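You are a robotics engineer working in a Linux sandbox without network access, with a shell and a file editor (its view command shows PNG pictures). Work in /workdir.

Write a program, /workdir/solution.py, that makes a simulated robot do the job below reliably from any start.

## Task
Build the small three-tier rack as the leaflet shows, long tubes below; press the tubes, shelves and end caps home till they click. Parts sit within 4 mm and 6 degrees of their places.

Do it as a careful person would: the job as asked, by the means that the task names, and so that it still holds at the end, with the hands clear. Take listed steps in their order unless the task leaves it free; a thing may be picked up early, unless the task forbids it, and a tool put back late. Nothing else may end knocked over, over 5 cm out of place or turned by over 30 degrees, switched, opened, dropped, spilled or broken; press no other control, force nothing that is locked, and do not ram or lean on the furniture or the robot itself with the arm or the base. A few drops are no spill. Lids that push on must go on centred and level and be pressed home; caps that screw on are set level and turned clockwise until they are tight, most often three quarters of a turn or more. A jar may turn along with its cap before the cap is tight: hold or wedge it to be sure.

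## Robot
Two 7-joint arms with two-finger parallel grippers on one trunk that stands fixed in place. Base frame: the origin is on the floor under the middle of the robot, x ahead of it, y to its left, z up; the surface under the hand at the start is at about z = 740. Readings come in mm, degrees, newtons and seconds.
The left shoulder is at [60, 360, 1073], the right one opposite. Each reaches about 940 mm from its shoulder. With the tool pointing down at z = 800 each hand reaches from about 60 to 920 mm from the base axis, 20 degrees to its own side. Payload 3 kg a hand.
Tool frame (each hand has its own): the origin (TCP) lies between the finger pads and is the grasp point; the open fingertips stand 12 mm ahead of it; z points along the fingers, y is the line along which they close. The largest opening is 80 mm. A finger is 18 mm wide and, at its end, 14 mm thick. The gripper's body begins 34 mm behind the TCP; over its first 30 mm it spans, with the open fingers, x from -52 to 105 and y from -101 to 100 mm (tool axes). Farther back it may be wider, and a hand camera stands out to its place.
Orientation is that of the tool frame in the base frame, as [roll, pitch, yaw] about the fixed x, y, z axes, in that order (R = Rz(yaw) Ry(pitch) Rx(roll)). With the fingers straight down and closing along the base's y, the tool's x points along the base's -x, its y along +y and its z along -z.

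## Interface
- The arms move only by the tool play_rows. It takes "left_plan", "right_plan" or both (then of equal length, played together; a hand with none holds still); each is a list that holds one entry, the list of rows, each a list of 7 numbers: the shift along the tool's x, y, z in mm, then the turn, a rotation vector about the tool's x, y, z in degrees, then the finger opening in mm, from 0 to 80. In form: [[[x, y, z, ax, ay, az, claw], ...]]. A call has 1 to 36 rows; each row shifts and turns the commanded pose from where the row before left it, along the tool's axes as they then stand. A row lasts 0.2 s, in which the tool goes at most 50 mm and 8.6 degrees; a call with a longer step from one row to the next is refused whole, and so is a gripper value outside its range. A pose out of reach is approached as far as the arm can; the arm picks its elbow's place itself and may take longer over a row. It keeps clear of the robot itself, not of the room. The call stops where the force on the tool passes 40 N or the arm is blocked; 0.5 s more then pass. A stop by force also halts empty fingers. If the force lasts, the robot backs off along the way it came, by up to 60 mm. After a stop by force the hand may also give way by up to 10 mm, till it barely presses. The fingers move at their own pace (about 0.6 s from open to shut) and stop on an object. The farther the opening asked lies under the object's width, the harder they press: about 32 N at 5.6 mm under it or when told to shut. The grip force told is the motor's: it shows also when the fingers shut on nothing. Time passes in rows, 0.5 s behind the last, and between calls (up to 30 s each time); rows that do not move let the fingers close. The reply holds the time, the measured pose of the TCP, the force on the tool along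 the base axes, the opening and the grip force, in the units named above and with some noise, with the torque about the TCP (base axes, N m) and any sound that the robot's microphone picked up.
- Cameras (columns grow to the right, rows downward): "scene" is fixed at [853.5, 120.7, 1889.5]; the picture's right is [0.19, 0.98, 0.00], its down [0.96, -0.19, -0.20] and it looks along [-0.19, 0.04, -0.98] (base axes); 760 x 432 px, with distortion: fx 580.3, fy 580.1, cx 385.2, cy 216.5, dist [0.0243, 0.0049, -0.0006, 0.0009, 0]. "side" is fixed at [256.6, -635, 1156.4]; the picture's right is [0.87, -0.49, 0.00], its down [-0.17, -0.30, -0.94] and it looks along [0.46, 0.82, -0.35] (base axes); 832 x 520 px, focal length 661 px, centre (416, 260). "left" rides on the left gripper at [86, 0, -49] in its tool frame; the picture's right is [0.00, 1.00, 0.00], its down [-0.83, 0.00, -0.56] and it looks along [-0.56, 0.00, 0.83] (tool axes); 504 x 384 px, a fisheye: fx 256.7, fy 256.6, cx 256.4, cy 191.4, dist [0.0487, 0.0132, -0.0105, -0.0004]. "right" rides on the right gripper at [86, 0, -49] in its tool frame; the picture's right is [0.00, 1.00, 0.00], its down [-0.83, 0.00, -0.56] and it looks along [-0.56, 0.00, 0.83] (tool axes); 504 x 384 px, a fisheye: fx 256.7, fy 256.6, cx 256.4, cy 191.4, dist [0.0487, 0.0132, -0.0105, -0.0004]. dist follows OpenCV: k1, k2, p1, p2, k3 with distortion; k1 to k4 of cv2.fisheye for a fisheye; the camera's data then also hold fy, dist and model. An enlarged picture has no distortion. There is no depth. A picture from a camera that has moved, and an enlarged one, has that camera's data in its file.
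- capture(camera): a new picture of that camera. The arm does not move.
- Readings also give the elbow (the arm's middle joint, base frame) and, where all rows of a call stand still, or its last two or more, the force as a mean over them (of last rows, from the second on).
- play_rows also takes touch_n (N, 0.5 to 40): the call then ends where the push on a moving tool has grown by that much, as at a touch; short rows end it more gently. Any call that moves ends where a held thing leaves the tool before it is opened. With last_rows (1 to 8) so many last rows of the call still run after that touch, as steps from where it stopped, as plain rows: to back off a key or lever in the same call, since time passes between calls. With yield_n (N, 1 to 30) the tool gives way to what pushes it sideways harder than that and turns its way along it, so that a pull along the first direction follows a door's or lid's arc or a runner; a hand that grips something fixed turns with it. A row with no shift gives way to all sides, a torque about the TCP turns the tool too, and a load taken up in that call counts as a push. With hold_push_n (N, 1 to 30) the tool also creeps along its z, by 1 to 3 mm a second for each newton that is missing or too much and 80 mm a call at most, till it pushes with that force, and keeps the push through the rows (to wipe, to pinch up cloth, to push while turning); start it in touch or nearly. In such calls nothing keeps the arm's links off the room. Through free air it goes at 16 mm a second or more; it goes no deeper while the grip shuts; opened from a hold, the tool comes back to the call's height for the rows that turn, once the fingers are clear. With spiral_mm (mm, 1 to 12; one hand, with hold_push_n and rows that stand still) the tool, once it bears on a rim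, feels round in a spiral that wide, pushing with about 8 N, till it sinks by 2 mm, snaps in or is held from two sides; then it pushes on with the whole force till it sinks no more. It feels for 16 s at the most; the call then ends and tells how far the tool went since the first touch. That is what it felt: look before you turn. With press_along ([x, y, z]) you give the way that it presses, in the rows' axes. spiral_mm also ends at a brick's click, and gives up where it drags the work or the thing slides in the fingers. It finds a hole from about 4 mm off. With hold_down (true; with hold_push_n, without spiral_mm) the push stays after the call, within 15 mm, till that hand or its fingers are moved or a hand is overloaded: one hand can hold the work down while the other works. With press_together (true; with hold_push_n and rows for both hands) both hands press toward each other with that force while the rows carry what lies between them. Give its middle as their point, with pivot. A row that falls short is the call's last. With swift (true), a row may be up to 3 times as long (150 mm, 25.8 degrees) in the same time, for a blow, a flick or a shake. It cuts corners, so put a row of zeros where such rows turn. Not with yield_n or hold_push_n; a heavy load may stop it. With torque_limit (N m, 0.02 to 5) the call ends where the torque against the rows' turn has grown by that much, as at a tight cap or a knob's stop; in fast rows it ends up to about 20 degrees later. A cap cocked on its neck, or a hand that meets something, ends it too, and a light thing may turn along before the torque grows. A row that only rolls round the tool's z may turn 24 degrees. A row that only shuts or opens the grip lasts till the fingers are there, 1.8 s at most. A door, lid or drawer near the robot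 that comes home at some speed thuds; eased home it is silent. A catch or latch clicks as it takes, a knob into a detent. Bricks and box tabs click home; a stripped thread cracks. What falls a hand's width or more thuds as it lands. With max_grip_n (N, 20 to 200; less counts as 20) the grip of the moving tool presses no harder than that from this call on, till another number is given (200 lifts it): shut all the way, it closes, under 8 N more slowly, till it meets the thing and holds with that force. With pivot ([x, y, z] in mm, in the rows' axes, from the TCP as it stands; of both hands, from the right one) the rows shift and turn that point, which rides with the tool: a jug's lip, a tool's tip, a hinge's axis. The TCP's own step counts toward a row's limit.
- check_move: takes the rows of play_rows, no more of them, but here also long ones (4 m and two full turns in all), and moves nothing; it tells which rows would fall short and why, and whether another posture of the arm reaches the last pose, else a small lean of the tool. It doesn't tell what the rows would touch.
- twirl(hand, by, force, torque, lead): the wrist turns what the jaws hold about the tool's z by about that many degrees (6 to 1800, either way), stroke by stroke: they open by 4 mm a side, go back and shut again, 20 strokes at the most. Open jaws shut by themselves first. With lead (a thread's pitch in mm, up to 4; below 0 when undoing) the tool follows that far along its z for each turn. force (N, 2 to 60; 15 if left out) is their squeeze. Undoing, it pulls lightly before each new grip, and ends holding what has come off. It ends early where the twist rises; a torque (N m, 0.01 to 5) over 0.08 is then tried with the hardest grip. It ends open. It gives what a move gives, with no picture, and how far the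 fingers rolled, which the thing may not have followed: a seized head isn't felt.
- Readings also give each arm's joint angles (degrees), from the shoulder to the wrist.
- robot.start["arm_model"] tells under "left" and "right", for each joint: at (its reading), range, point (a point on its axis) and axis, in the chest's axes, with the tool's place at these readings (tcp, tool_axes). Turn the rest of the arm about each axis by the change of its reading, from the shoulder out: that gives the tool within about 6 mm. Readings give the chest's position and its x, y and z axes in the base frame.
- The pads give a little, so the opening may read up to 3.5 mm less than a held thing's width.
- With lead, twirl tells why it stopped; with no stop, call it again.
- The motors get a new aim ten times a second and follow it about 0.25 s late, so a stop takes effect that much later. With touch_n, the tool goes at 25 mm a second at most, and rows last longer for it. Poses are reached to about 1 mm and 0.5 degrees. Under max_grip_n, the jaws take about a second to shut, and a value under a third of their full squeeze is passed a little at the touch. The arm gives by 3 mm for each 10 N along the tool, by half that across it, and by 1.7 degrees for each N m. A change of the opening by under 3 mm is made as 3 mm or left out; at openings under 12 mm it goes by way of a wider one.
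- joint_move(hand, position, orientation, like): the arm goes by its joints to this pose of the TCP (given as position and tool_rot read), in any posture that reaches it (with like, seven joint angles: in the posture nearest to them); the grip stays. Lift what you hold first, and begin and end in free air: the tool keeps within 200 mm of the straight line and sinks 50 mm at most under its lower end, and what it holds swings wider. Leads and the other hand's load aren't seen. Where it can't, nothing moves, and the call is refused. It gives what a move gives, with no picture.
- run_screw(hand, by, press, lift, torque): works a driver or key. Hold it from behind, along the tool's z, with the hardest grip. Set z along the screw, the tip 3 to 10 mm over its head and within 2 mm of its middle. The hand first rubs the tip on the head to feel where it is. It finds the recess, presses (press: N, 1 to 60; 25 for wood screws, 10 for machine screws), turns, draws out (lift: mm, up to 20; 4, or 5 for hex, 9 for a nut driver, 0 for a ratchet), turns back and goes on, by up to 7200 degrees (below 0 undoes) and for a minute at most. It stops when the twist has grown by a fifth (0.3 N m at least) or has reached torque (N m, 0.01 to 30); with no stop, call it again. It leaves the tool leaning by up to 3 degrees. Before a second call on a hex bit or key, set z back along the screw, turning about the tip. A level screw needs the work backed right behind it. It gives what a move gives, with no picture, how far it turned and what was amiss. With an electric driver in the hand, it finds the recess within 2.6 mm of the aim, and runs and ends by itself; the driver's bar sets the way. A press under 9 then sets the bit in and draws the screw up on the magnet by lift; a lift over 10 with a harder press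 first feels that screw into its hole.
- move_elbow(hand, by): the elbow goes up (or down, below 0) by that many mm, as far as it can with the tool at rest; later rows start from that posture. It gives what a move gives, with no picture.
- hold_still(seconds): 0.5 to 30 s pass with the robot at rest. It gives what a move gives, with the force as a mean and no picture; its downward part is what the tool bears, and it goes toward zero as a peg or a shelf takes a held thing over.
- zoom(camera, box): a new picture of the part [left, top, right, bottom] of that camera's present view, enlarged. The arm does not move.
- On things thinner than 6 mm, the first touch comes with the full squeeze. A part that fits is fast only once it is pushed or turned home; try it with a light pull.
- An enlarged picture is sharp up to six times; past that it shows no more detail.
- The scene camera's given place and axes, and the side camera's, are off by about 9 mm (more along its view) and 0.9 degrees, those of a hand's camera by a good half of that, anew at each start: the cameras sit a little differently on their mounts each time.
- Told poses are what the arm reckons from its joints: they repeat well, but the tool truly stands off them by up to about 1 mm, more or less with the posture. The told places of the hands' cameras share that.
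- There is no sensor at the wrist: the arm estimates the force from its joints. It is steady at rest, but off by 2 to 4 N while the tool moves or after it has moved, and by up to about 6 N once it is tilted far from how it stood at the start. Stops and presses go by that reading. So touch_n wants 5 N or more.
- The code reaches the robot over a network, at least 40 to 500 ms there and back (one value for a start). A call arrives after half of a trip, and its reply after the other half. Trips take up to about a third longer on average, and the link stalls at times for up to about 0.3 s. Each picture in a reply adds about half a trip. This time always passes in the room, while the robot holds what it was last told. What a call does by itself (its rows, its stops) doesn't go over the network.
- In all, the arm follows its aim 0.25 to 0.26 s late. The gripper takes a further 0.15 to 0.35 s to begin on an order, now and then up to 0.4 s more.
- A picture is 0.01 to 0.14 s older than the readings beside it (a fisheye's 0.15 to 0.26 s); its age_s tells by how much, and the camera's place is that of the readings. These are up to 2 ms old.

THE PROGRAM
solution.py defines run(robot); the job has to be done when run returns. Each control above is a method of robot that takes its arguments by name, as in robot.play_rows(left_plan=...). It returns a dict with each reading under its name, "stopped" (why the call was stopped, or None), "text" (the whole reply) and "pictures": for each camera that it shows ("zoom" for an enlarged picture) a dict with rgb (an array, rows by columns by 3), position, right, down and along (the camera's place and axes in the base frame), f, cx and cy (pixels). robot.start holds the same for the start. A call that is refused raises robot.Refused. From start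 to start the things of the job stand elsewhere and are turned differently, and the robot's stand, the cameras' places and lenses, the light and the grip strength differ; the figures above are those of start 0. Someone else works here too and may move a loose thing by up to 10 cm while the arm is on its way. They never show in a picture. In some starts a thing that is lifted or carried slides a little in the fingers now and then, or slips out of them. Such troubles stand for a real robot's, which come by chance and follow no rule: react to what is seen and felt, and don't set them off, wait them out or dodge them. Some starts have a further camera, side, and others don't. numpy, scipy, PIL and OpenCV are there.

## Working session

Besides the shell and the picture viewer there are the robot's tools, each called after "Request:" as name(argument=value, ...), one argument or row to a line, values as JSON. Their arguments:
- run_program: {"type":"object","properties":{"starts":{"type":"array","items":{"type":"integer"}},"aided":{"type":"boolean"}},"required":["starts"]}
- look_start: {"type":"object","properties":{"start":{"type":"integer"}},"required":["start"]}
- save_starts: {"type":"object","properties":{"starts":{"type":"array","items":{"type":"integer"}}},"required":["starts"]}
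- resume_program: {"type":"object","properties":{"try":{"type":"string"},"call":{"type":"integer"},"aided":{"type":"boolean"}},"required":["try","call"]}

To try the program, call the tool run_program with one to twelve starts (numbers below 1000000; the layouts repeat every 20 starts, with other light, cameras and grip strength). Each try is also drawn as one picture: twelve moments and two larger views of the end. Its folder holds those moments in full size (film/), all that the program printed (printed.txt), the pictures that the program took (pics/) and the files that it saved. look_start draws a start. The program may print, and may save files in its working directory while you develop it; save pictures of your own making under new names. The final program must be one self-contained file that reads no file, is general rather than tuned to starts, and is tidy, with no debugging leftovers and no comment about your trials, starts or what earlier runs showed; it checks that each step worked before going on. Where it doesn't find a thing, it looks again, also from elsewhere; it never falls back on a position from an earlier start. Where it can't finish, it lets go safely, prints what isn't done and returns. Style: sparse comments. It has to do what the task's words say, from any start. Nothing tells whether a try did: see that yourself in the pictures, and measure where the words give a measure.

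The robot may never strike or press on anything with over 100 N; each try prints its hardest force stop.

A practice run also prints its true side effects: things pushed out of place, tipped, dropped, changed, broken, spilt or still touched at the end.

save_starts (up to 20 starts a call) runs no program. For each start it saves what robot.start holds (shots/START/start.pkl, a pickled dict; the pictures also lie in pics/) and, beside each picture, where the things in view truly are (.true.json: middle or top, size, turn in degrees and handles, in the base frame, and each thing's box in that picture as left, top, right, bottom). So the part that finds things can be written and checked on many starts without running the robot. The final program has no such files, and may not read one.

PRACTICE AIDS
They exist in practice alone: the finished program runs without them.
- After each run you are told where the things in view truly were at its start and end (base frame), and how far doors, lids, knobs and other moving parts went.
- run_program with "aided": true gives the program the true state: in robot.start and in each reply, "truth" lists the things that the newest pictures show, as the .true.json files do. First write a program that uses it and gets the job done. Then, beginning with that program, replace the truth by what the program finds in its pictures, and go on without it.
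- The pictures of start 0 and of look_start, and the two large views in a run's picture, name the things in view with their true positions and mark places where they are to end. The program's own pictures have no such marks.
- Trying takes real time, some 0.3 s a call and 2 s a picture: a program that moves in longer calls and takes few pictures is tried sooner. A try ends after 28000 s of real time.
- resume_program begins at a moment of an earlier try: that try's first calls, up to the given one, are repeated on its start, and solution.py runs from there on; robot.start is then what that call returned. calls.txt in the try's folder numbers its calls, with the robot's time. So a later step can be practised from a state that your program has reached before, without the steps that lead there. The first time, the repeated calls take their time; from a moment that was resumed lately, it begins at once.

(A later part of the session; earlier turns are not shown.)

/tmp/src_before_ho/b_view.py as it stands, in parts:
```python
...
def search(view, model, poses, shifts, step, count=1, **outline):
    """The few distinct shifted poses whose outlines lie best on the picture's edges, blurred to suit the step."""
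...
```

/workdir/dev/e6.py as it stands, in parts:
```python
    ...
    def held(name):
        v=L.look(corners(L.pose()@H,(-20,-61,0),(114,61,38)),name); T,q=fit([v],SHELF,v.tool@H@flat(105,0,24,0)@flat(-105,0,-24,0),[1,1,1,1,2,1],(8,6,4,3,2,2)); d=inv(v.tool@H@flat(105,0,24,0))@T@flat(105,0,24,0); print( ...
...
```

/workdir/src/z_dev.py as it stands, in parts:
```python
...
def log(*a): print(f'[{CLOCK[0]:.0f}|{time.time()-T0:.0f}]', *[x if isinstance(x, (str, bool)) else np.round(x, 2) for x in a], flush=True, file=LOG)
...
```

Request:
run_program(
  starts=[139,128],
  aided=true,
)

```text
start 139: the program ran to its end; ended at 851 s after 454 calls; force stops 0; side effects: none; picture: runs/041_start139/film.png
truly, at the start (base frame, mm): black rack shelf middle [716.0, 186.0, 759.0], turned -6.0 degrees; stiff side panel middle [584.0, -64.0, 766.0], turned 61.0 degrees; stiff side panel middle [709.0, 53.0, 766.0], turned 77.0 degrees; stiff side panel middle [544.0, -148.0, 766.0], turned -111.0 degrees; stiff side panel middle [628.0, -274.0, 766.0], turned 83.0 degrees; long rack tube middle [830.0, -92.0, 807.0], turned -101.0 degrees; long rack tube middle [821.0, -139.0, 807.0], turned -101.0 degrees; long rack tube middle [812.0, -186.0, 807.0], turned -101.0 degrees; long rack tube middle [803.0, -233.0, 807.0], turned -101.0 degrees; blue rack shelf middle [786.0, 463.0, 759.0], turned 103.0 degrees; short rack tube middle [783.0, -83.0, 790.0], turned -101.0 degrees; short rack tube middle [774.0, -130.0, 790.0], turned -101.0 degrees; short rack tube middle [765.0, -177.0, 790.0], turned -101.0 degrees; short rack tube middle [756.0, -224.0, 790.0], turned -101.0 degrees; red rack shelf middle [613.0, 437.0, 759.0], turned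 -85.0 degrees; end cap middle [525.0, 230.0, 750.0], turned 10.0 degrees
truly, at the end (base frame, mm): black rack shelf middle [578.0, -32.0, 759.0], turned 74.0 degrees; stiff side panel middle [607.0, 68.0, 939.0], turned 75.0 degrees; stiff side panel middle [606.0, 69.0, 804.0], turned 74.0 degrees; stiff side panel middle [549.0, -134.0, 939.0], turned -106.0 degrees; stiff side panel middle [549.0, -133.0, 804.0], turned 74.0 degrees; long rack tube middle [499.0, -119.0, 827.0], turned -95.0 degrees; long rack tube middle [599.0, -147.0, 827.0], turned -115.0 degrees; long rack tube middle [557.0, 83.0, 827.0], turned -85.0 degrees; long rack tube middle [657.0, 55.0, 827.0], turned -107.0 degrees; blue rack shelf middle [578.0, -32.0, 894.0], turned 74.0 degrees; short rack tube middle [499.0, -119.0, 944.0], turned -96.0 degrees; short rack tube middle [599.0, -147.0, 944.0], turned -115.0 degrees; short rack tube middle [656.0, 55.0, 944.0], turned -106.0 degrees; short rack tube middle [556.0, 83.0, 944.0], turned -94.0 degrees; red rack shelf middle [578.0, -32.0, 994.0], turned -106.0 degrees; end cap middle [656.0, 55.0, 1018.0], turned 26.0 degrees
The rack is built.

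start 128: the program ran to its end; ended at 906 s after 446 calls; force stops 0; side effects: none; picture: runs/041_start128/film.png
truly, at the start (base frame, mm): black rack shelf middle [760.0, 138.0, 759.0], turned -97.0 degrees; stiff side panel middle [504.0, -229.0, 766.0], turned -13.0 degrees; stiff side panel middle [633.0, -305.0, 766.0], turned 109.0 degrees; stiff side panel middle [682.0, -61.0, 766.0], turned 179.0 degrees; stiff side panel middle [518.0, -84.0, 766.0], turned -176.0 degrees; long rack tube middle [835.0, -92.0, 807.0], turned -82.0 degrees; long rack tube middle [842.0, -140.0, 807.0], turned -82.0 degrees; long rack tube middle [848.0, -187.0, 807.0], turned -82.0 degrees; long rack tube middle [855.0, -235.0, 807.0], turned -82.0 degrees; blue rack shelf middle [763.0, 460.0, 759.0], turned -112.0 degrees; short rack tube middle [788.0, -99.0, 790.0], turned -82.0 degrees; short rack tube middle [794.0, -146.0, 790.0], turned -82.0 degrees; short rack tube middle [801.0, -194.0, 790.0], turned -82.0 degrees; short rack tube middle [807.0, -241.0, 790.0], turned -82.0 degrees; red rack shelf middle [543.0, 474.0, 759.0], turned -86.0 degrees; end cap middle [545.0, 311.0, 750.0], turned 164.0 degrees
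truly, at the end (base frame, mm): black rack shelf middle [561.0, -23.0, 759.0], turned -90.0 degrees; stiff side panel middle [563.0, -128.0, 804.0], turned -90.0 degrees; stiff side panel middle [563.0, -128.0, 939.0], turned 90.0 degrees; stiff side panel middle [561.0, 82.0, 804.0], turned -90.0 degrees; stiff side panel middle [560.0, 82.0, 939.0], turned -89.0 degrees; long rack tube middle [510.0, -128.0, 827.0], turned -70.0 degrees; long rack tube middle [614.0, -127.0, 827.0], turned -109.0 degrees; long rack tube middle [509.0, 82.0, 827.0], turned -79.0 degrees; long rack tube middle [613.0, 83.0, 827.0], turned -90.0 degrees; blue rack shelf middle [561.0, -23.0, 894.0], turned -90.0 degrees; short rack tube middle [510.0, -128.0, 944.0], turned -69.0 degrees; short rack tube middle [614.0, -127.0, 944.0], turned -111.0 degrees; short rack tube middle [509.0, 82.0, 944.0], turned -100.0 degrees; short rack tube middle [613.0, 83.0, 944.0], turned -100.0 degrees; red rack shelf middle [561.0, -23.0, 994.0], turned -89.0 degrees; end cap middle [612.0, 83.0, 1018.0], turned 155.0 degrees
The rack is built.
```

```bash
cd /workdir; for s in 139 128; do echo == $s; grep -n "DONE red" runs/041_start$s/log.txt; n=$(grep -n "DONE red" runs/041_start$s/log.txt | cut -d: -f1); tail -n +$n runs/041_start$s/log.txt | grep -v "pic o" | cut -c1-200; done; grep mount runs/041_start139/log.txt
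```

```text
== 139
341:[684|648] DONE red shelf 4
[684|648] DONE red shelf 4
[694|662]    .. left [ 576.1  -32.7 1011.8] [ -0.78  -0.06 -20.8    0.3   -0.4    0.1 ] [2.3 0.2 2.7] 0.0 stopped in row 17 (left hand): the force on the tool changed by as much as was asked; the  {'h
[694|662] pressed True 0.8 [2.3 0.2 2.7]
[696|664] PICK end cap left [525.42 228.95] 0.54 -40.0 0.0  
[701|667] seen end cap 0.86 [526.07 229.74 740.  ] 0.0 [0.65 0.79 0.  ] T[-1.1  0.3  0. ] tilt 0/0.0 dyaw 10
[705|670] gripped 22.8 -0.3
[714|681] held end cap 0.83 [ 0.02  0.44 -0.11  0.01  0.28  0.  ]
[714|681]    true T[ 0.9 -0.1  0.2] tilt 1/0.2 dyaw 11
[714|681] rack 0.83 [576.85 -32.92 975.01] 74.71 [ 1.53 -0.28  0.01]
[714|681] align [-0.82  0.24 30.21 -0.16 -0.02  0.09]
[717|685] short 0.71 [ 0.4 -0.7  0.4] [0.05 0.15 0.2 ]
[720|693]    .. left [ 656.7   53.6 1022.9] [ -1.03   0.53 -11.09   0.1    0.1    0.  ] [0.4 0.1 0.7] 22.8 stopped in row 9 (left hand): the force on the tool changed by as much as was asked; the c {'
[720|693] press True True [0.4 0.1 0.7]
[720|693] DONE end cap 3
[722|696] PICK end cap left [616.53 236.39] 0.49 -10.2 0.0  
[727|700] seen end cap 0.72 [617.37 235.86 740.  ] 89.8 [ 0.84 -0.53  0.  ] -
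[731|704] gripped 22.8 -0.6
[738|714] held end cap 0.78 [ 0.05  0.56  0.18  0.05  0.33 -0.  ]
[738|714]    true T[-98.5  35.3  30.2] tilt 0/0.2 dyaw -39
[738|714] rack 0.66 [577.14 -32.71 975.4 ] 74.02 [0.29 0.21 0.4 ]
[738|714] align [-0.39  0.85 29.52  0.24  0.01  0.48]
[742|719] short 0.02 [ 0.6 -1.   0.6] [0.06 0.1  0.18]
[744|725]    .. left [ 556.9   81.6 1022.8] [ -0.2    0.24 -11.7    0.     0.     0.  ] [ 1.2 -0.2  0.1] 22.8 stopped in row 7 (left hand): the force on the tool changed by as much as was asked; the c
[744|725] press True True [ 1.2 -0.2  0.1]
[744|725] DONE end cap 2
[746|729] PICK end cap left [530.32 158.69] 5.91 -50.0 8.0  ASIDE
[751|733] seen end cap 0.92 [531.46 158.46 740.  ] -0.0 [ 1.14 -0.23  0.  ] -
[756|737] gripped 22.8 -0.24
[765|747] held end cap 0.88 [ 0.57  0.32 -0.7  -0.02  0.15  0.  ]
[765|747]    true -
[768|751]    .. left [509.  289.3 755.2] [-0.57 -0.2  -1.35 -0.22 -0.35  0.  ] [ 0.1  0.1 -0.5] 22.8 stopped in row 9 (left hand): the force on the tool changed by as much as was asked; the c {'stoppe
[771|753] PICK end cap right [ 490.01 -232.28] 0.56 40.2 0.0  
[774|756]    straight left [ 23.5 -45.6 -22.8 147.1 -16.6  76.6  10.9] 1.4 [ 0.3  0.9  0.2 -0.   0.1 -0. ]
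[780|760] seen end cap 0.73 [ 491. -231.  740.] -99.8 [0.99 1.27 0.  ] -
[784|764] gripped 22.8 -0.8
[791|773] held end cap 0.82 [ 1.28  0.66 -1.56  0.    0.54 -0.  ]
[791|773]    true -
[791|773] rack 0.7 [579.34 -31.44 975.15] 74.12 [2.21 1.27 0.15]
[791|773] align [ 3.66 -1.44 31.25 -0.24  0.02 -0.31]
[795|778]    .. right [ 602.5 -146.6 1027.7] [-0.4   0.33 -5.55 -0.   -0.   -0.  ] [0.1 0.9 1.9] 22.8 stopped in row 12 (right hand): the force on the tool changed by as much as was asked; the {'stopp
[795|778] short 5.55 [0.1 0.9 1.9] [0.07 0.05 0.03]
[798|782] held end cap 0.85 [ 0.46  0.21 -1.54 -0.02  0.6   0.  ]
[798|782]    true -
[798|783] rack 0.66 [579.37 -31.57 975.16] 74.14 [ 0.03 -0.13  0.16]
[798|783] align [-0.64  1.5  29.24 -0.04 -0.49  0.16]
[802|787]    .. right [ 601.5 -146.8 1026.1] [-0.08 -0.08 -3.94 -0.    0.   -0.  ] [-1.2  1.5  0.6] 22.8 stopped in row 11 (right hand): the force on the tool changed by as much as was asked; the {'st
[802|787] short 3.94 [-1.2  1.5  0.6] [-0.01 -0.19 -0.04]
[805|792] held end cap 0.83 [ 0.78  0.55 -1.34 -0.02  0.48  0.  ]
[805|792]    true -
[805|792] rack 0.66 [579.57 -31.44 975.16] 74.36 [0.19 0.13 0.16]
[805|792] align [ 0.56 -0.71 29.93  0.26  0.19 -0.06]
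[809|797] short 1.53 [-0.4  1.3  3.8] [-0.01 -0.01 -0.03]
[811|803]    .. right [ 601.6 -146.7 1022.9] [ -0.46   0.04 -12.     0.     0.1    0.  ] [-0.9  2.1  2. ] 22.8 stopped in row 8 (right hand): the force on the tool changed by as much as was asked; the
[811|803] press True True [-0.9  2.1  2. ]
[811|803] DONE end cap 1
[813|806] PICK end cap left [508.37 289.76] 1.73 -9.97 0.0  
[816|809]    straight right [ 16.1 -44.2 -17.2 147.7 -12.1  75.3   6.9] 1.3 [ 0.3  0.3 -0.1 -0.   0.1 -0.1]
[821|812] seen end cap 0.84 [508.82 289.5  740.  ] 40.03 [ 0.45 -0.26  0.  ] -
[826|815] gripped 22.8 -0.4
[834|828]    straight left [ 23.1  20.9  28.   94.4 -10.2  68.    7.7] 2.1 [-0.08 -0.35  0.2  -0.2   0.1   0.1 ]
[837|830] held end cap 0.55 [-0.27  0.35 -0.26  0.04  0.64  0.  ]
[837|830]    true -
[837|830] rack 0.71 [579.03 -32.7  975.33] 74.43 [-0.54 -1.27  0.33]
[837|830] align [ 1.12  1.73 30.35  0.09  0.26 -0.2 ]
[840|835] short 0.95 [0.4 1.  0.5] [-0.12  0.11  0.08]
[843|841]    .. left [ 500.4 -120.3 1022.8] [  0.02  -0.15 -11.    -0.1   -0.1    0.  ] [1.2 1.1 0.1] 22.8 stopped in row 9 (left hand): the force on the tool changed by as much as was asked; the c {'
[843|841] press True True [1.2 1.1 0.1]
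[843|841] DONE end cap 0
[849|848]    straight left [ 17.3 -44.2 -18.  147.4 -12.8  75.9   7.6] 1.2 [-0.   0.4  0.1 -0.1 -0.   0. ]
[849|848] MEM 248 80.58
== 128
330:[737|686] DONE red shelf 4
[737|686] DONE red shelf 4
[748|702]    .. left [ 559.5  -22.  1011.8] [ -0.35  -0.69 -20.8    0.4   -0.4   -0.1 ] [0.5 2.4 2.8] 0.0 stopped in row 17 (left hand): the force on the tool changed by as much as was asked; the  {'h
[748|702] pressed True 0.8 [0.5 2.4 2.8]
[750|704] PICK end cap right [ 741.76 -321.31] 0.5 -0.31 0.0  
[753|708]    straight left [ 20.2 -44.7 -20.2 147.1 -14.6  76.3   9. ] 1.5 [-0.1 -0.3 -0.  -0.1  0.1  0.2]
[760|712] seen end cap 0.89 [ 742.78 -321.62  740.  ] 89.69 [ 1.02 -0.31  0.  ] -
[765|716] gripped 23.0 -0.4
[774|729] held end cap 0.74 [ 0.55 -0.43 -0.56  0.    0.02  0.  ]
[774|729]    true -
[774|729] rack 0.71 [559.08 -21.48 975.23] 90.65 [-0.07 -0.17  0.23]
[774|729] align [ 0.92  0.89 30.26  0.02  0.2  -0.26]
[778|734] short 0.76 [-0.7 -0.6  0.1] [ 0.15 -0.03  0.03]
[780|740]    .. right [ 509.  -127.6 1023.1] [ -0.12  -0.48 -11.8   -0.    -0.1    0.  ] [-1.3 -0.9  0.6] 23.0 stopped in row 7 (right hand): the force on the tool changed by as much as was asked; the
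[780|740] press True True [-1.3 -0.9  0.6]
[780|740] DONE end cap 3
[782|744] PICK end cap left [545.59 309.99] 0.5 -10.0 0.0  
[790|750] seen end cap 0.89 [546.07 310.94 740.  ] -0.0 [0.48 0.95 0.  ] T[-1.1  0.1  0. ] tilt 0/0.0 dyaw -16
[795|753] gripped 23.0 -0.2
[802|762]    straight left [ 11.   12.9  16.8 105.   -3.6  62.8   9.5] 4.3 [ 0.32 -0.    0.1  -0.   -0.1   0.  ]
[804|765] held end cap 0.73 [ 0.14  0.33 -0.81 -0.01  0.26  0.  ]
[804|765]    true T[ 0.8 -0.8  0.8] tilt 0/0.5 dyaw -15
[804|765] rack 0.71 [560.63 -21.98 975.09] 90.9 [ 1.54 -0.51  0.09]
[804|765] align [-1.07  0.57 30.81  0.19  0.44 -0.4 ]
[808|769]    .. left [ 611.2   83.3 1026.9] [-0.04 -0.06 -3.41 -0.    0.    0.1 ] [-1.3  1.2  4.7] 23.0   
[808|769] short 3.41 [-1.3  1.2  4.7] [0.2  0.06 0.19]
[812|776] held end cap 0.71 [ 0.33  0.14 -0.94  0.02  0.46  0.  ]
[812|776]    true T[0.6 0.1 0.3] tilt 0/0.3 dyaw -16
[812|776] rack 0.7 [560.75 -22.12 975.1 ] 90.69 [ 0.12 -0.14  0.1 ]
[812|776] align [-0.97  0.09 30.34  0.31  0.11  0.31]
[816|781]    .. left [ 612.2   83.1 1027.5] [-0.37  0.08 -4.14 -0.    0.1   0.  ] [-0.4 -0.3  0.6] 23.0 stopped in row 11 (left hand): the force on the tool changed by as much as was asked; the  {'sto
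[816|781] short 4.14 [-0.4 -0.3  0.6] [0.06 0.03 0.15]
[820|787] held end cap 0.71 [ 0.27  0.41 -0.75 -0.05  0.38  0.  ]
[820|787]    true T[ 0.7 -0.2  1.2] tilt 0/0.2 dyaw -16
[820|787] rack 0.7 [561.44 -22.05 975.02] 90.62 [0.7  0.07 0.02]
[820|787] align [-0.68  0.36 30.24 -0.15  0.01  0.38]
[823|791] short 0.94 [ 0.4 -0.9  1.5] [0.37 0.13 0.17]
[825|798]    .. left [ 612.4   83.7 1023.2] [ -0.94   0.45 -11.7   -0.1    0.1    0.1 ] [-0.3 -0.8  1.1] 23.0 stopped in row 8 (left hand): the force on the tool changed by as much as was asked; the c
[825|798] press True True [-0.3 -0.8  1.1]
[825|798] DONE end cap 2
[828|801] PICK end cap left [652.56 307.67] 0.5 -10.0 0.0  
[833|805] seen end cap 0.9 [653.05 306.96 740.  ] -40.0 [ 0.49 -0.71  0.  ] -
[838|809] gripped 23.0 -0.1
[847|821] held end cap 0.69 [ 0.36  0.31 -0.9  -0.01  0.72  0.  ]
[847|821]    true T[-96.5  34.9  29.6] tilt 0/1.0 dyaw 24
[847|821] rack 0.71 [560.26 -21.94 975.13] 90.21 [-1.18  0.11  0.13]
[847|821] align [-0.05 -0.06 31.42 -0.42  0.94  0.49]
[851|826]    .. left [ 508.8   82.3 1026.6] [ 0.08  0.1  -3.11 -0.   -0.   -0.  ] [-0.5  0.2  1.3] 23.0 stopped in row 11 (left hand): the force on the tool changed by as much as was asked; the  {'sto
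[851|826] short 3.12 [-0.5  0.2  1.3] [ 0.12 -0.06  0.14]
[854|832] held end cap 0.69 [ 0.57  0.16 -0.76 -0.04  0.61  0.  ]
[854|832]    true T[-97.3  36.   30.1] tilt 0/0.2 dyaw 25
[854|833] rack 0.65 [560.31 -22.12 975.18] 90.1 [ 0.05 -0.18  0.18]
[854|833] align [-0.74 -0.42 30.16  0.13 -0.15  0.1 ]
[858|838]    .. left [ 509.    82.3 1026.2] [-0.   -0.01 -2.56 -0.    0.    0.  ] [ 0.8 -0.1  1.6] 23.0   
[858|838] short 2.56 [ 0.8 -0.1  1.6] [0.23 0.2  0.24]
[862|845] held end cap 0.69 [ 0.48  0.38 -0.44 -0.02  0.57  0.  ]
[862|845]    true T[-96.   36.7  29.2] tilt 0/0.3 dyaw 25
[862|845] rack 0.62 [559.4  -22.76 975.13] 89.29 [-0.92 -0.64  0.13]
[862|845] align [-0.19 -0.12 30.05 -0.25  0.06  0.41]
[866|850] short 0.45 [-1.1 -0.7  1.8] [ 0.12 -0.1   0.18]
[868|856]    .. left [ 509.7   81.8 1023.5] [ -0.83   0.06 -12.11  -0.1   -0.    -0.  ] [-0.3 -1.2  0.9] 23.0 stopped in row 7 (left hand): the force on the tool changed by as much as was asked; the c
[868|856] press True True [-0.3 -1.2  0.9]
[868|856] DONE end cap 1
[870|860] PICK end cap left [652.88 488.47] 1.85 10.1 0.0  
[876|865] seen end cap 0.88 [653.81 489.66 740.  ] 60.1 [0.94 1.19 0.  ] -
[880|868] gripped 23.0 -0.5
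[893|882] held end cap 0.68 [-0.34  0.45 -0.46 -0.01  0.04  0.  ]
[893|882]    true -
[893|883] rack 0.84 [561.8  -22.27 975.09] 90.23 [2.4  0.49 0.09]
[893|883] align [-4.    0.34 30.56  0.26  0.07 -0.93]
[897|886] short 0.76 [ 0.2 -0.7  1.5] [0.16 0.04 0.21]
[899|894]    .. left [ 615.8 -128.  1022.8] [ -0.91   0.21 -11.5    0.2   -0.3   -0.1 ] [ 0.5 -0.6  1.6] 23.0 stopped in row 9 (left hand): the force on the tool changed by as much as was asked; the c
[899|894] press True True [ 0.5 -0.6  1.6]
[899|894] DONE end cap 0
[906|899] MEM 247 82.23
[45|54] mount left [ 0.09  0.21  3.35  0.09 -0.16 -0.01] [719.96 185.56 740.2 ] 173.85 0.8
[51|59] mount left [ 4.06 -0.71  3.2   0.09 -0.14  0.01] [715.8  185.65 740.34] 173.84 0.8
[56|64] mount left [ 4.13 -0.38  2.84  0.22 -0.19 -0.16] [715.89 185.49 740.72] 174.0 0.79
[63|69] mount left [ 4.38 -0.58  3.19  0.16 -0.23 -0.27] [716.01 185.69 740.47] 174.13 0.9
[73|77] mount right [-0.03 -0.06 10.28  0.11 -0.5  -0.  ] [ 795.06 -158.52  740.2 ] 78.94 0.74
[78|82] mount right [ 1.9   1.93 10.07  0.07 -0.43 -0.03] [ 792.32 -157.01  740.35] 78.97 0.8
[83|87] mount right [ 1.67  2.    8.69  0.08 -0.36  0.01] [ 792.3  -156.98  741.4 ] 78.93 0.86
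[90|93] mount right [ 1.32  2.03  8.35  0.09 -0.27  0.07] [ 792.17 -157.06  741.52] 78.9 0.77
```

```bash
cd /workdir; cat > dev/s_caps.py <<'E'
import glob,re,sys,collections
lo=int(sys.argv[1]) if len(sys.argv)>1 else 25
tot=collections.defaultdict(list)
for f in sorted(glob.glob('runs/0*/log.txt')):
    if int(f[5:8])<lo: continue
    cur=None
    for l in open(f):
        m=re.search(r'PICK (.*?) (left|right) ',l)
        if m: cur=dict(kind=m.group(1),arm=m.group(2),shorts=[],held=[],l=l)
        if cur is None: continue
        m=re.search(r'\] short (\S+)',l)
        if m: cur['shorts'].append(float(m.group(1)))
        m=re.search(r'\] held .*? (\d\.\d+) (\[.*\])',l)
        if m: cur['held'].append(m.group(2))
        if 'DONE' in l:
            tot[cur['kind']].append(len(cur['shorts']))
            if len(cur['shorts'])>1 and cur['kind'] in (sys.argv[2:] or ['end cap']): print(f[5:-8],cur['kind'],cur['arm'],cur['shorts'],cur['held'][-1])
            cur=None
for k,v in tot.items(): print(k,sorted(collections.Counter(v).items()))
E
python3 dev/s_caps.py 28
```

```text
028_start73 end cap right [5.21, 5.31, 1.08] [ 0.99  0.41 -0.74 -0.08 -0.7   0.  ] or 0.57 [ 1.54  0.42 -1.29 -0.02  4.16  0.  ]
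028_start73 end cap left [3.37, 3.13, 3.29, 4.43, 4.74, 4.47, 1.26] [-0.   -0.57 -1.18  0.09 -0.7  -0.  ] or 0.54 [ 0.17 -0.67 -1.48  0.08  2.75 -0.  ]
029_start62 end cap right [5.28, 4.24, 1.25] [ 0.5  -0.3  -1.36  0.03  0.36  0.  ] or 0.68 [ 0.57 -0.31 -1.4   0.03  0.38  0.  ]
030_start74 end cap left [3.63, 0.58] [-0.67 -0.4   2.63  0.08  0.59  0.  ]
032_start92 end cap left [2.97, 0.72] [ 0.16  0.26 -0.23 -0.02  0.14  0.  ]
035_start115 end cap left [3.23, 0.78] [-0.2   0.36 -0.78 -0.03  0.05 -0.  ]
035_start115 end cap left [4.22, 0.9] [-0.57 -0.24 -0.6  -0.01  0.06 -0.  ]
038_start120 end cap left [4.17, 3.8, 0.87] [ 0.15  0.8  -1.77 -0.01  0.18  0.  ]
038_start120 end cap left [4.9, 4.71, 0.94] [ 0.04  0.28 -0.55 -0.03  0.1   0.  ]
038_start123 end cap right [3.76, 1.25] [ 0.1   0.79 -1.26 -0.01  0.67  0.  ]
038_start124 end cap left [2.9, 0.33] [ 0.98 -0.16 -0.04 -0.06  0.38  0.  ]
041_start128 end cap left [3.41, 4.14, 0.94] [ 0.27  0.41 -0.75 -0.05  0.38  0.  ]
041_start128 end cap left [3.12, 2.56, 0.45] [ 0.48  0.38 -0.44 -0.02  0.57  0.  ]
041_start139 end cap right [5.55, 3.94, 1.53] [ 0.78  0.55 -1.34 -0.02  0.48  0.  ]
long tube [(1, 215), (2, 2), (6, 1), (15, 1)]
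side panel [(1, 186)]
blue shelf [(1, 48), (7, 1)]
short tube [(1, 189), (2, 1), (3, 1)]
red shelf [(1, 37), (3, 2)]
end cap [(1, 136), (2, 6), (3, 7), (7, 1)]
```

```bash
cd /workdir; cat > dev/s_cal.py <<'E'
import glob,re,sys,collections,numpy as np
rows=[]
num=lambda s:np.array(s.strip('[]').split(),float)
for f in sorted(glob.glob('runs/0*/log.txt')):
    if int(f[5:8])<28: continue
    cal={};held=collections.defaultdict(list);cur=None;fails=collections.defaultdict(list);rz=collections.defaultdict(list)
    for l in open(f):
        m=re.search(r'mount (left|right) (\[.*?\]) (\[.*?\])',l)
        if m: cal[m.group(1)]=(num(m.group(2)),num(m.group(3)))
        m=re.search(r'PICK (.*?) (left|right) ',l)
        if m: cur=(m.group(1),m.group(2)); first=True; fs=True
        m=re.search(r'\] held end cap (\d\.\d+) (\[.*?\])',l)
        if m and first: held[cur[1]].append(num(m.group(2))); first=False
        m=re.search(r'\] rack (\d\.\d+) (\[.*?\]) \S+ (\[.*?\])',l)
        if m and cur and cur[0]=='end cap': rz[cur[1]].append(num(m.group(3))[2])
        m=re.search(r'\] short (\S+)',l)
        if m and cur[0]=='end cap' and fs: fails[cur[1]].append(int(float(m.group(1))>2.5)); fs=False
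    for a in cal:
        if fails[a]:
            h=np.median(held[a],axis=0); rows.append((a,cal[a][1][2]-740,*h[:3],np.median(rz[a]),sum(fails[a]),len(fails[a]),f[5:-8]))
rows.sort(key=lambda r:(r[0],r[4]))
for r in rows: print(r[0][0],*[f'{v:5.2f}' for v in r[1:6]],*r[6:])
for a in('left','right'):
    A=np.array([r[1:6] for r in rows if r[0]==a]); print(a,A.mean(0).round(2),A.std(0).round(2)); print(np.corrcoef(A.T).round(2))
E
python3 dev/s_cal.py
```

```text
l  1.30  0.41 -0.07 -0.97  0.12 2 3 035_start115
l  1.53  0.18 -0.00 -0.94  0.15 0 3 029_start74
l  1.30  0.43  0.55 -0.93  0.11 2 4 038_start120
l  1.23  0.14  0.33 -0.81  0.10 2 3 041_start128
l  0.99  0.10  0.19 -0.77  0.14 0 3 032_start88
l -0.07  0.70 -0.67 -0.65  0.18 1 3 028_start73
l  1.15  0.00 -0.24 -0.46  0.10 1 4 030_start74
l  0.00 -0.18  0.10 -0.34  0.22 0 2 035_start111
l  0.53  0.17  0.47 -0.33  0.22 1 4 032_start92
l  0.58  0.10 -0.58 -0.32  0.14 0 3 029_start65
l  0.00 -0.38 -0.43 -0.31  0.03 0 3 032_start96
l  0.47  0.05  0.35 -0.26  0.33 0 3 041_start139
l  0.31  0.28  0.22 -0.23  0.22 1 4 038_start124
l  0.57  0.19  0.42 -0.16  0.13 0 3 030_start71
l  0.07 -0.24 -0.65 -0.14  0.12 0 3 032_start91
l  0.25 -0.41 -0.21 -0.11  0.16 0 3 029_start62
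l  0.57 -0.65 -0.24  0.01  0.10 0 4 029_start72
l  0.58 -0.06 -0.51  0.01  0.10 0 3 030_start65
l  0.00 -0.36 -0.18  0.20  0.08 0 4 029_start75
l -0.31 -0.26 -0.14  0.22  0.05 0 4 038_start127
l  0.03 -0.25  0.38  0.23  0.45 0 2 031_start81
l -0.20 -0.11  0.26  0.23  0.05 0 4 032_start94
l -0.28 -0.20 -0.37  0.29  0.11 0 4 029_start66
l -0.36 -0.47 -0.04  0.30  0.05 0 4 035_start110
l -0.41 -0.30 -0.16  0.34 -0.01 0 4 038_start126
l  0.20 -0.15  0.74  0.37  0.10 0 3 038_start125
l -0.39 -0.73  0.32  0.39  0.00 0 3 035_start108
l -0.39 -0.66 -0.72  0.54  0.10 0 4 032_start90
l -0.83 -0.36  0.73  0.58  0.01 0 4 029_start69
l -0.50 -0.45  0.02  0.59 -0.06 0 3 031_start85
l -0.34 -0.73 -0.20  0.61  0.01 0 4 029_start63
l -0.68 -0.02 -0.44  0.62 -0.04 0 4 029_start70
l -0.37 -1.08 -0.47  0.64  0.06 0 4 030_start60
l  0.68 -0.46  0.90  0.68  0.09 0 2 038_start121
l -0.65 -1.33 -0.67  0.97  0.08 0 3 029_start67
l -0.71 -0.56  0.73  0.98 -0.08 0 4 029_start64
l -0.76  0.22 -0.35  1.04 -0.02 0 3 038_start123
l -0.99 -1.40 -0.13  1.16 -0.07 0 4 038_start122
r  1.56 -0.07  0.66 -1.73  0.24 0 1 035_start115
r  1.52  1.20  0.07 -1.70  0.16 1 1 041_start139
r  1.30  1.08 -0.28 -1.54  0.09 1 1 029_start62
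r  0.86  0.64  1.11 -1.51  0.15 1 1 038_start123
r  1.10 -0.04 -0.54 -1.17  0.37 0 1 032_start96
r  0.82 -0.18  0.09 -1.00 -0.02 0 1 035_start108
r  0.04  0.97  0.42 -0.95  0.17 1 1 028_start73
r  0.68  0.62  0.19 -0.79  0.74 0 1 032_start91
r  0.57  0.26 -0.07 -0.77  0.23 0 1 041_start128
r  0.93  0.39 -0.46 -0.76  0.15 0 1 038_start125
r  0.63  0.04  0.60 -0.72  0.23 0 2 035_start111
r  0.80  0.80  0.84 -0.64  0.07 0 1 031_start85
r  0.36 -0.14 -0.12 -0.56  0.07 0 1 031_start81
r  0.35  0.11 -0.76 -0.35  0.17 0 1 030_start71
r -0.01  0.17 -0.17 -0.25  0.14 0 1 032_start88
r  0.23 -0.04 -0.30 -0.13  0.13 0 2 038_start121
r -0.39 -0.84  0.28  0.33  0.19 0 1 030_start65
r -0.71 -0.92  0.20  0.37 -0.10 0 1 029_start67
r -0.70 -0.61  0.66  0.57 -0.04 0 1 029_start65
left [ 0.11 -0.23 -0.02  0.09  0.1 ] [0.66 0.45 0.44 0.58 0.1 ]
[[ 1.    0.59  0.21 -0.85  0.48]
 [ 0.59  1.    0.16 -0.73  0.41]
 [ 0.21  0.16  1.   -0.04  0.13]
 [-0.85 -0.73 -0.04  1.   -0.53]
 [ 0.48  0.41  0.13 -0.53  1.  ]]
right [ 0.52  0.18  0.13 -0.7   0.17] [0.65 0.59 0.49 0.66 0.17]
[[ 1.    0.65 -0.07 -0.93  0.35]
 [ 0.65  1.    0.02 -0.72  0.31]
 [-0.07  0.02  1.   -0.07 -0.1 ]
 [-0.93 -0.72 -0.07  1.   -0.31]
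 [ 0.35  0.31 -0.1  -0.31  1.  ]]
```

```bash
cd /workdir; python3 dev/s_caps.py 28 "long tube" "short tube" "blue shelf" "red shelf" | cut -c1-200; for d in runs/0*/; do n=$(find $d -maxdepth 1 -name '*cal.pkl' | wc -l); [ $n -gt 0 ] && echo -n "$d:$n "; done; echo; cat dev/lib.py | head -40; cat dev/t_cal.py; df -h /workdir | tail -1
```

```text
029_start65 long tube right [17.79, 17.66, 17.2, 17.32, 17.87, 23.82, 20.19, 20.28, 20.79, 19.92, 20.77, 19.85, 21.69, 19.85, 0.4] [ 1.01 -0.48 -0.37  0.04  2.3  -0.  ] or 0.75 [-9.75 -0.17 11.65  0.4
029_start74 long tube right [26.47, 25.67, 21.67, 21.7, 21.43, 0.26] [-0.18 -0.31 -0.39  0.69 -0.28 -0.  ] or 0.57 [ 12.78  -0.19 -10.66   0.65 -13.92   0.09]
031_start81 blue shelf left [11.83, 11.47, 13.06, 12.01, 11.91, 10.92, 0.6] [ 0.14  0.26  0.09 -0.07  0.07 -0.17]
033_start101 long tube right [2.08, 2.1] [-0.2   0.9  -0.06  0.18  0.52 -0.01]
035_start108 short tube right [10.56, 10.35, 0.69] [ 0.53  0.12  9.81 -0.37  0.99  0.  ]
035_start111 red shelf left [12.78, 13.27, 0.87] [ 0.55  0.23 -0.35 -0.43  0.14  0.04]
035_start115 short tube right [10.78, 0.36] [ 0.13  0.38  0.3  -0.39 -0.09  0.  ]
038_start121 red shelf left [12.69, 13.68, -0.09] [-0.35  0.64 -2.11  0.08  1.26 -0.35]
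038_start124 long tube right [12.35, 0.56] [ 0.53 -0.92 -0.18 -0.13  3.28  0.  ]
long tube [(1, 215), (2, 2), (6, 1), (15, 1)]
side panel [(1, 186)]
blue shelf [(1, 48), (7, 1)]
short tube [(1, 189), (2, 1), (3, 1)]
red shelf [(1, 37), (3, 2)]
end cap [(1, 136), (2, 6), (3, 7), (7, 1)]
runs/022_start40/:8 runs/022_start41/:4 runs/022_start49/:8 runs/025_start40/:8 runs/025_start41/:8 runs/025_start42/:8 runs/025_start43/:8 runs/025_start44/:8 runs/025_start45/:8 runs/025_start46/:8 runs/025_start47/:8 runs/025_start48/:8 runs/025_start49/:8 runs/026_start50/:8 runs/026_start51/:8 runs/026_start52/:8 runs/026_start53/:8 runs/026_start54/:8 runs/026_start55/:8 runs/026_start56/:8 runs/026_start57/:8 runs/026_start58/:8 runs/026_start59/:8 runs/028_start60/:8 runs/028_start61/:8 runs/028_start68/:8 runs/028_start73/:8 runs/029_start62/:8 runs/029_start63/:8 runs/029_start64/:8 runs/029_start65/:8 runs/029_start66/:8 runs/029_start67/:8 runs/029_start69/:8 runs/029_start70/:8 runs/029_start71/:8 runs/029_start72/:8 runs/029_start74/:8 runs/029_start75/:8 runs/030_start60/:8 runs/030_start65/:8 runs/030_start71/:8 runs/030_start74/:8 runs/031_start80/:8 runs/031_start81/:8 runs/031_start82/:8 runs/031_start83/:8 runs/031_start84/:8 runs/031_start85/:8 runs/031_start86/:8 runs/031_start87/:8 runs/032_start88/:8 runs/032_start89/:8 runs/032_start90/:8 runs/032_start91/:8 runs/032_start92/:8 runs/032_start93/:8 runs/032_start94/:8 runs/032_start95/:8 runs/032_start96/:8 runs/032_start97/:8 runs/033_start100/:8 runs/033_start101/:8 runs/033_start102/:8 runs/033_start103/:8 runs/033_start104/:8 runs/033_start105/:8 runs/033_start106/:8 runs/033_start107/:8 runs/035_start108/:8 runs/035_start109/:8 runs/035_start110/:8 runs/035_start111/:8 runs/035_start112/:8 runs/035_start113/:8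 runs/035_start114/:8 runs/035_start115/:8 runs/036_start116/:8 runs/036_start117/:8 runs/036_start118/:8 runs/036_start119/:8 runs/041_start128/:8 runs/041_start139/:8 
import sys,pickle,json,glob,time,os
exec(''.join(open(f).read() for f in sorted(glob.glob('/workdir/src/[a-y]_*.py'))))
np.set_printoptions(precision=2,suppress=True,linewidth=180)
VERB=[True]
def log(*a):
    if VERB[0]: print('   ',*[x if isinstance(x,(str,bool)) else np.round(x,2) for x in a])
def show(*a): pass
versus=lambda *a: ''
trace=map_picture=show_world=keep_views=checkpoint=show
def from_pics(d):
    E={k:np.zeros(6) for k in('left','right')}; V=[]; RC=Rotation.from_matrix(np.c_[[0,1,0],[-.8269,0,-.5624],[-.5624,0,.8269]]).as_matrix()
    for f in sorted(glob.glob(d+'/pics/*.json')):
        side=f.split('_')[-1][:-5]
        if side in E and '/000_' not in f:
            p=json.load(open(f)); p['rgb']=cv2.imread(f[:-5]+'.png')[:,:,::-1].copy()
            V.append(View(p,camera_pose(p)@inv(frame((86,0,-49.4),RC)),80,E[side]))
    return V
def overlay(view,*items,z=1):
    im=cv2.resize(np.ascontiguousarray(view.picture['rgb'][:,:,::-1]),None,fx=z,fy=z,interpolation=cv2.INTER_CUBIC)
    for model,T in items:
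        P,_=view.outline(model,T)
        for u in (view.project(apply(T,P))+.5)*z-.5: cv2.circle(im,(int(u[0]*16),int(u[1]*16)),10,(0,255,255),-1,cv2.LINE_AA,4)
    return im
def cases(runs,tag,name):
    """saved (view, T, logline) for pictures of that tag whose log line mentions name"""
    out=[]
    for d in sorted(sum((glob.glob('/workdir/runs/'+r) for r in runs.split()),[])):
        L=open(d+'/log.txt').read().splitlines()
        for i,l in enumerate(L):
            if ' pic o' in l and l.endswith(tag):
                line=L[i-1] if tag=='held' else L[i+1]
                f=d+'/'+l.split()[-1]+'.pkl'
                if name in line and os.path.exists(f):
                    p,tool,err,half,Ts=pickle.load(open(f,'rb')); v=View(p,tool,2*abs(half+15),err); v.file=f[14:-4]; v.after=L[i+1]; out.append((v,Ts[0],line))
    return out
import sys; A=sys.argv[1:]; sys.argv=['x']; __name__='m'
exec(open('/workdir/dev/mock.py').read().split('class Dummy')[0]); VERB[0]=False
RC=Rotation.from_matrix(np.c_[[0,1,0],[-.8269,0,-.5624],[-.5624,0,.8269]]).as_matrix()
def one(a):
    d,al,lat=a
    vs,errs,T=pickle.load(open(d+'/survey000.pkl','rb')); job=Job(Mock()); out=[]
    true=pickle.load(open(sorted(glob.glob(d+'/survey*.pkl'))[1],'rb'))[1]
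    if '123' in d: true=[np.array([6.47,4.75,-16.05,-.11,-.54,-.09]),np.array([1.92,-2.39,.72,.12,.45,.18])]
    def fake(p,tool,k):
        if al is None: return p
        p=dict(p); c=remounted(camera_pose(p),tool,true[k]-np.r_[-.56*al,lat,.83*al,.5,0,0]); p.update(position=c[:3,3],right=c[:3,0],down=c[:3,1],along=c[:3,2]); return p
    job.first_stock([View(fake(p,tool,k),tool,80,job.arms[k].error) for p,tool,k in vs])
    zs=sorted(glob.glob(d+'/pics/*_zoom.json'))[:8]; job.travel=lambda *a:None
    for k,(arm,kind) in enumerate(zip(job.arms,(BLACK,BLOCK))):
        if '123' in d and k: break
        fs=iter(zs[4*k:4*k+4]); L=[]; globals()['log']=lambda *a:L.append(a)
        tools=iter(pickle.load(open(f,'rb'))[1] for f in sorted(glob.glob(d+'/o*_cal.pkl'))[4*k:4*k+4])
        def look(points):
            f=next(fs); p=json.load(open(f)); p['rgb']=cv2.imread(f[:-5]+'.png')[:,:,::-1].copy(); tool=next(tools,None)
            if tool is None:
                c=camera_pose(p); x=unit(c[:3,0]*[1,1,0]); yaw=np.degrees(np.arctan2(-x[0],x[1])); tool=min((down((0,0,0),yaw+e,t) for t in (-15,0,10,20,30) for e in (0,)),key=lambda T:-(T[:3,:3]@RC)[:,2]@c[:3,2]); tool[:3,3]=c[:3,3]-tool[:3,:3]@[86,0,-49.4]
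            return View(fake(p,tool,k),tool,80,arm.error)
        arm.look=look; t=time.time()
        try: job.calibrate(arm,job.world.of(kind)[0],job.world.of(*TUBES) if k else ())
        except (Trouble,IndexError) as e: out.append('FAIL')
        want=true[k] if al is None else np.r_[-.56*al,lat,.83*al,.5,0,0]
        out.append(f'{np.round([l[-1] for l in L],2)} {norm((arm.error-want)[:3]):.1f} {time.time()-t:.0f}s')
    return f'{d[-3:]} {al} {lat} '+' '.join(out)
from multiprocessing import Pool
jobs=[('/workdir/runs/038_start123',None,0)]+[(d,al,lat) for d,(al,lat) in zip(sorted(glob.glob('/workdir/runs/03[56]_*')),[(-22,8),(22,-8),(20,9),(-20,-9)]*3)]
for r in Pool(2).map(one,jobs,1): print(r)
/dev/vda        252G   14G   68G  17% /
```

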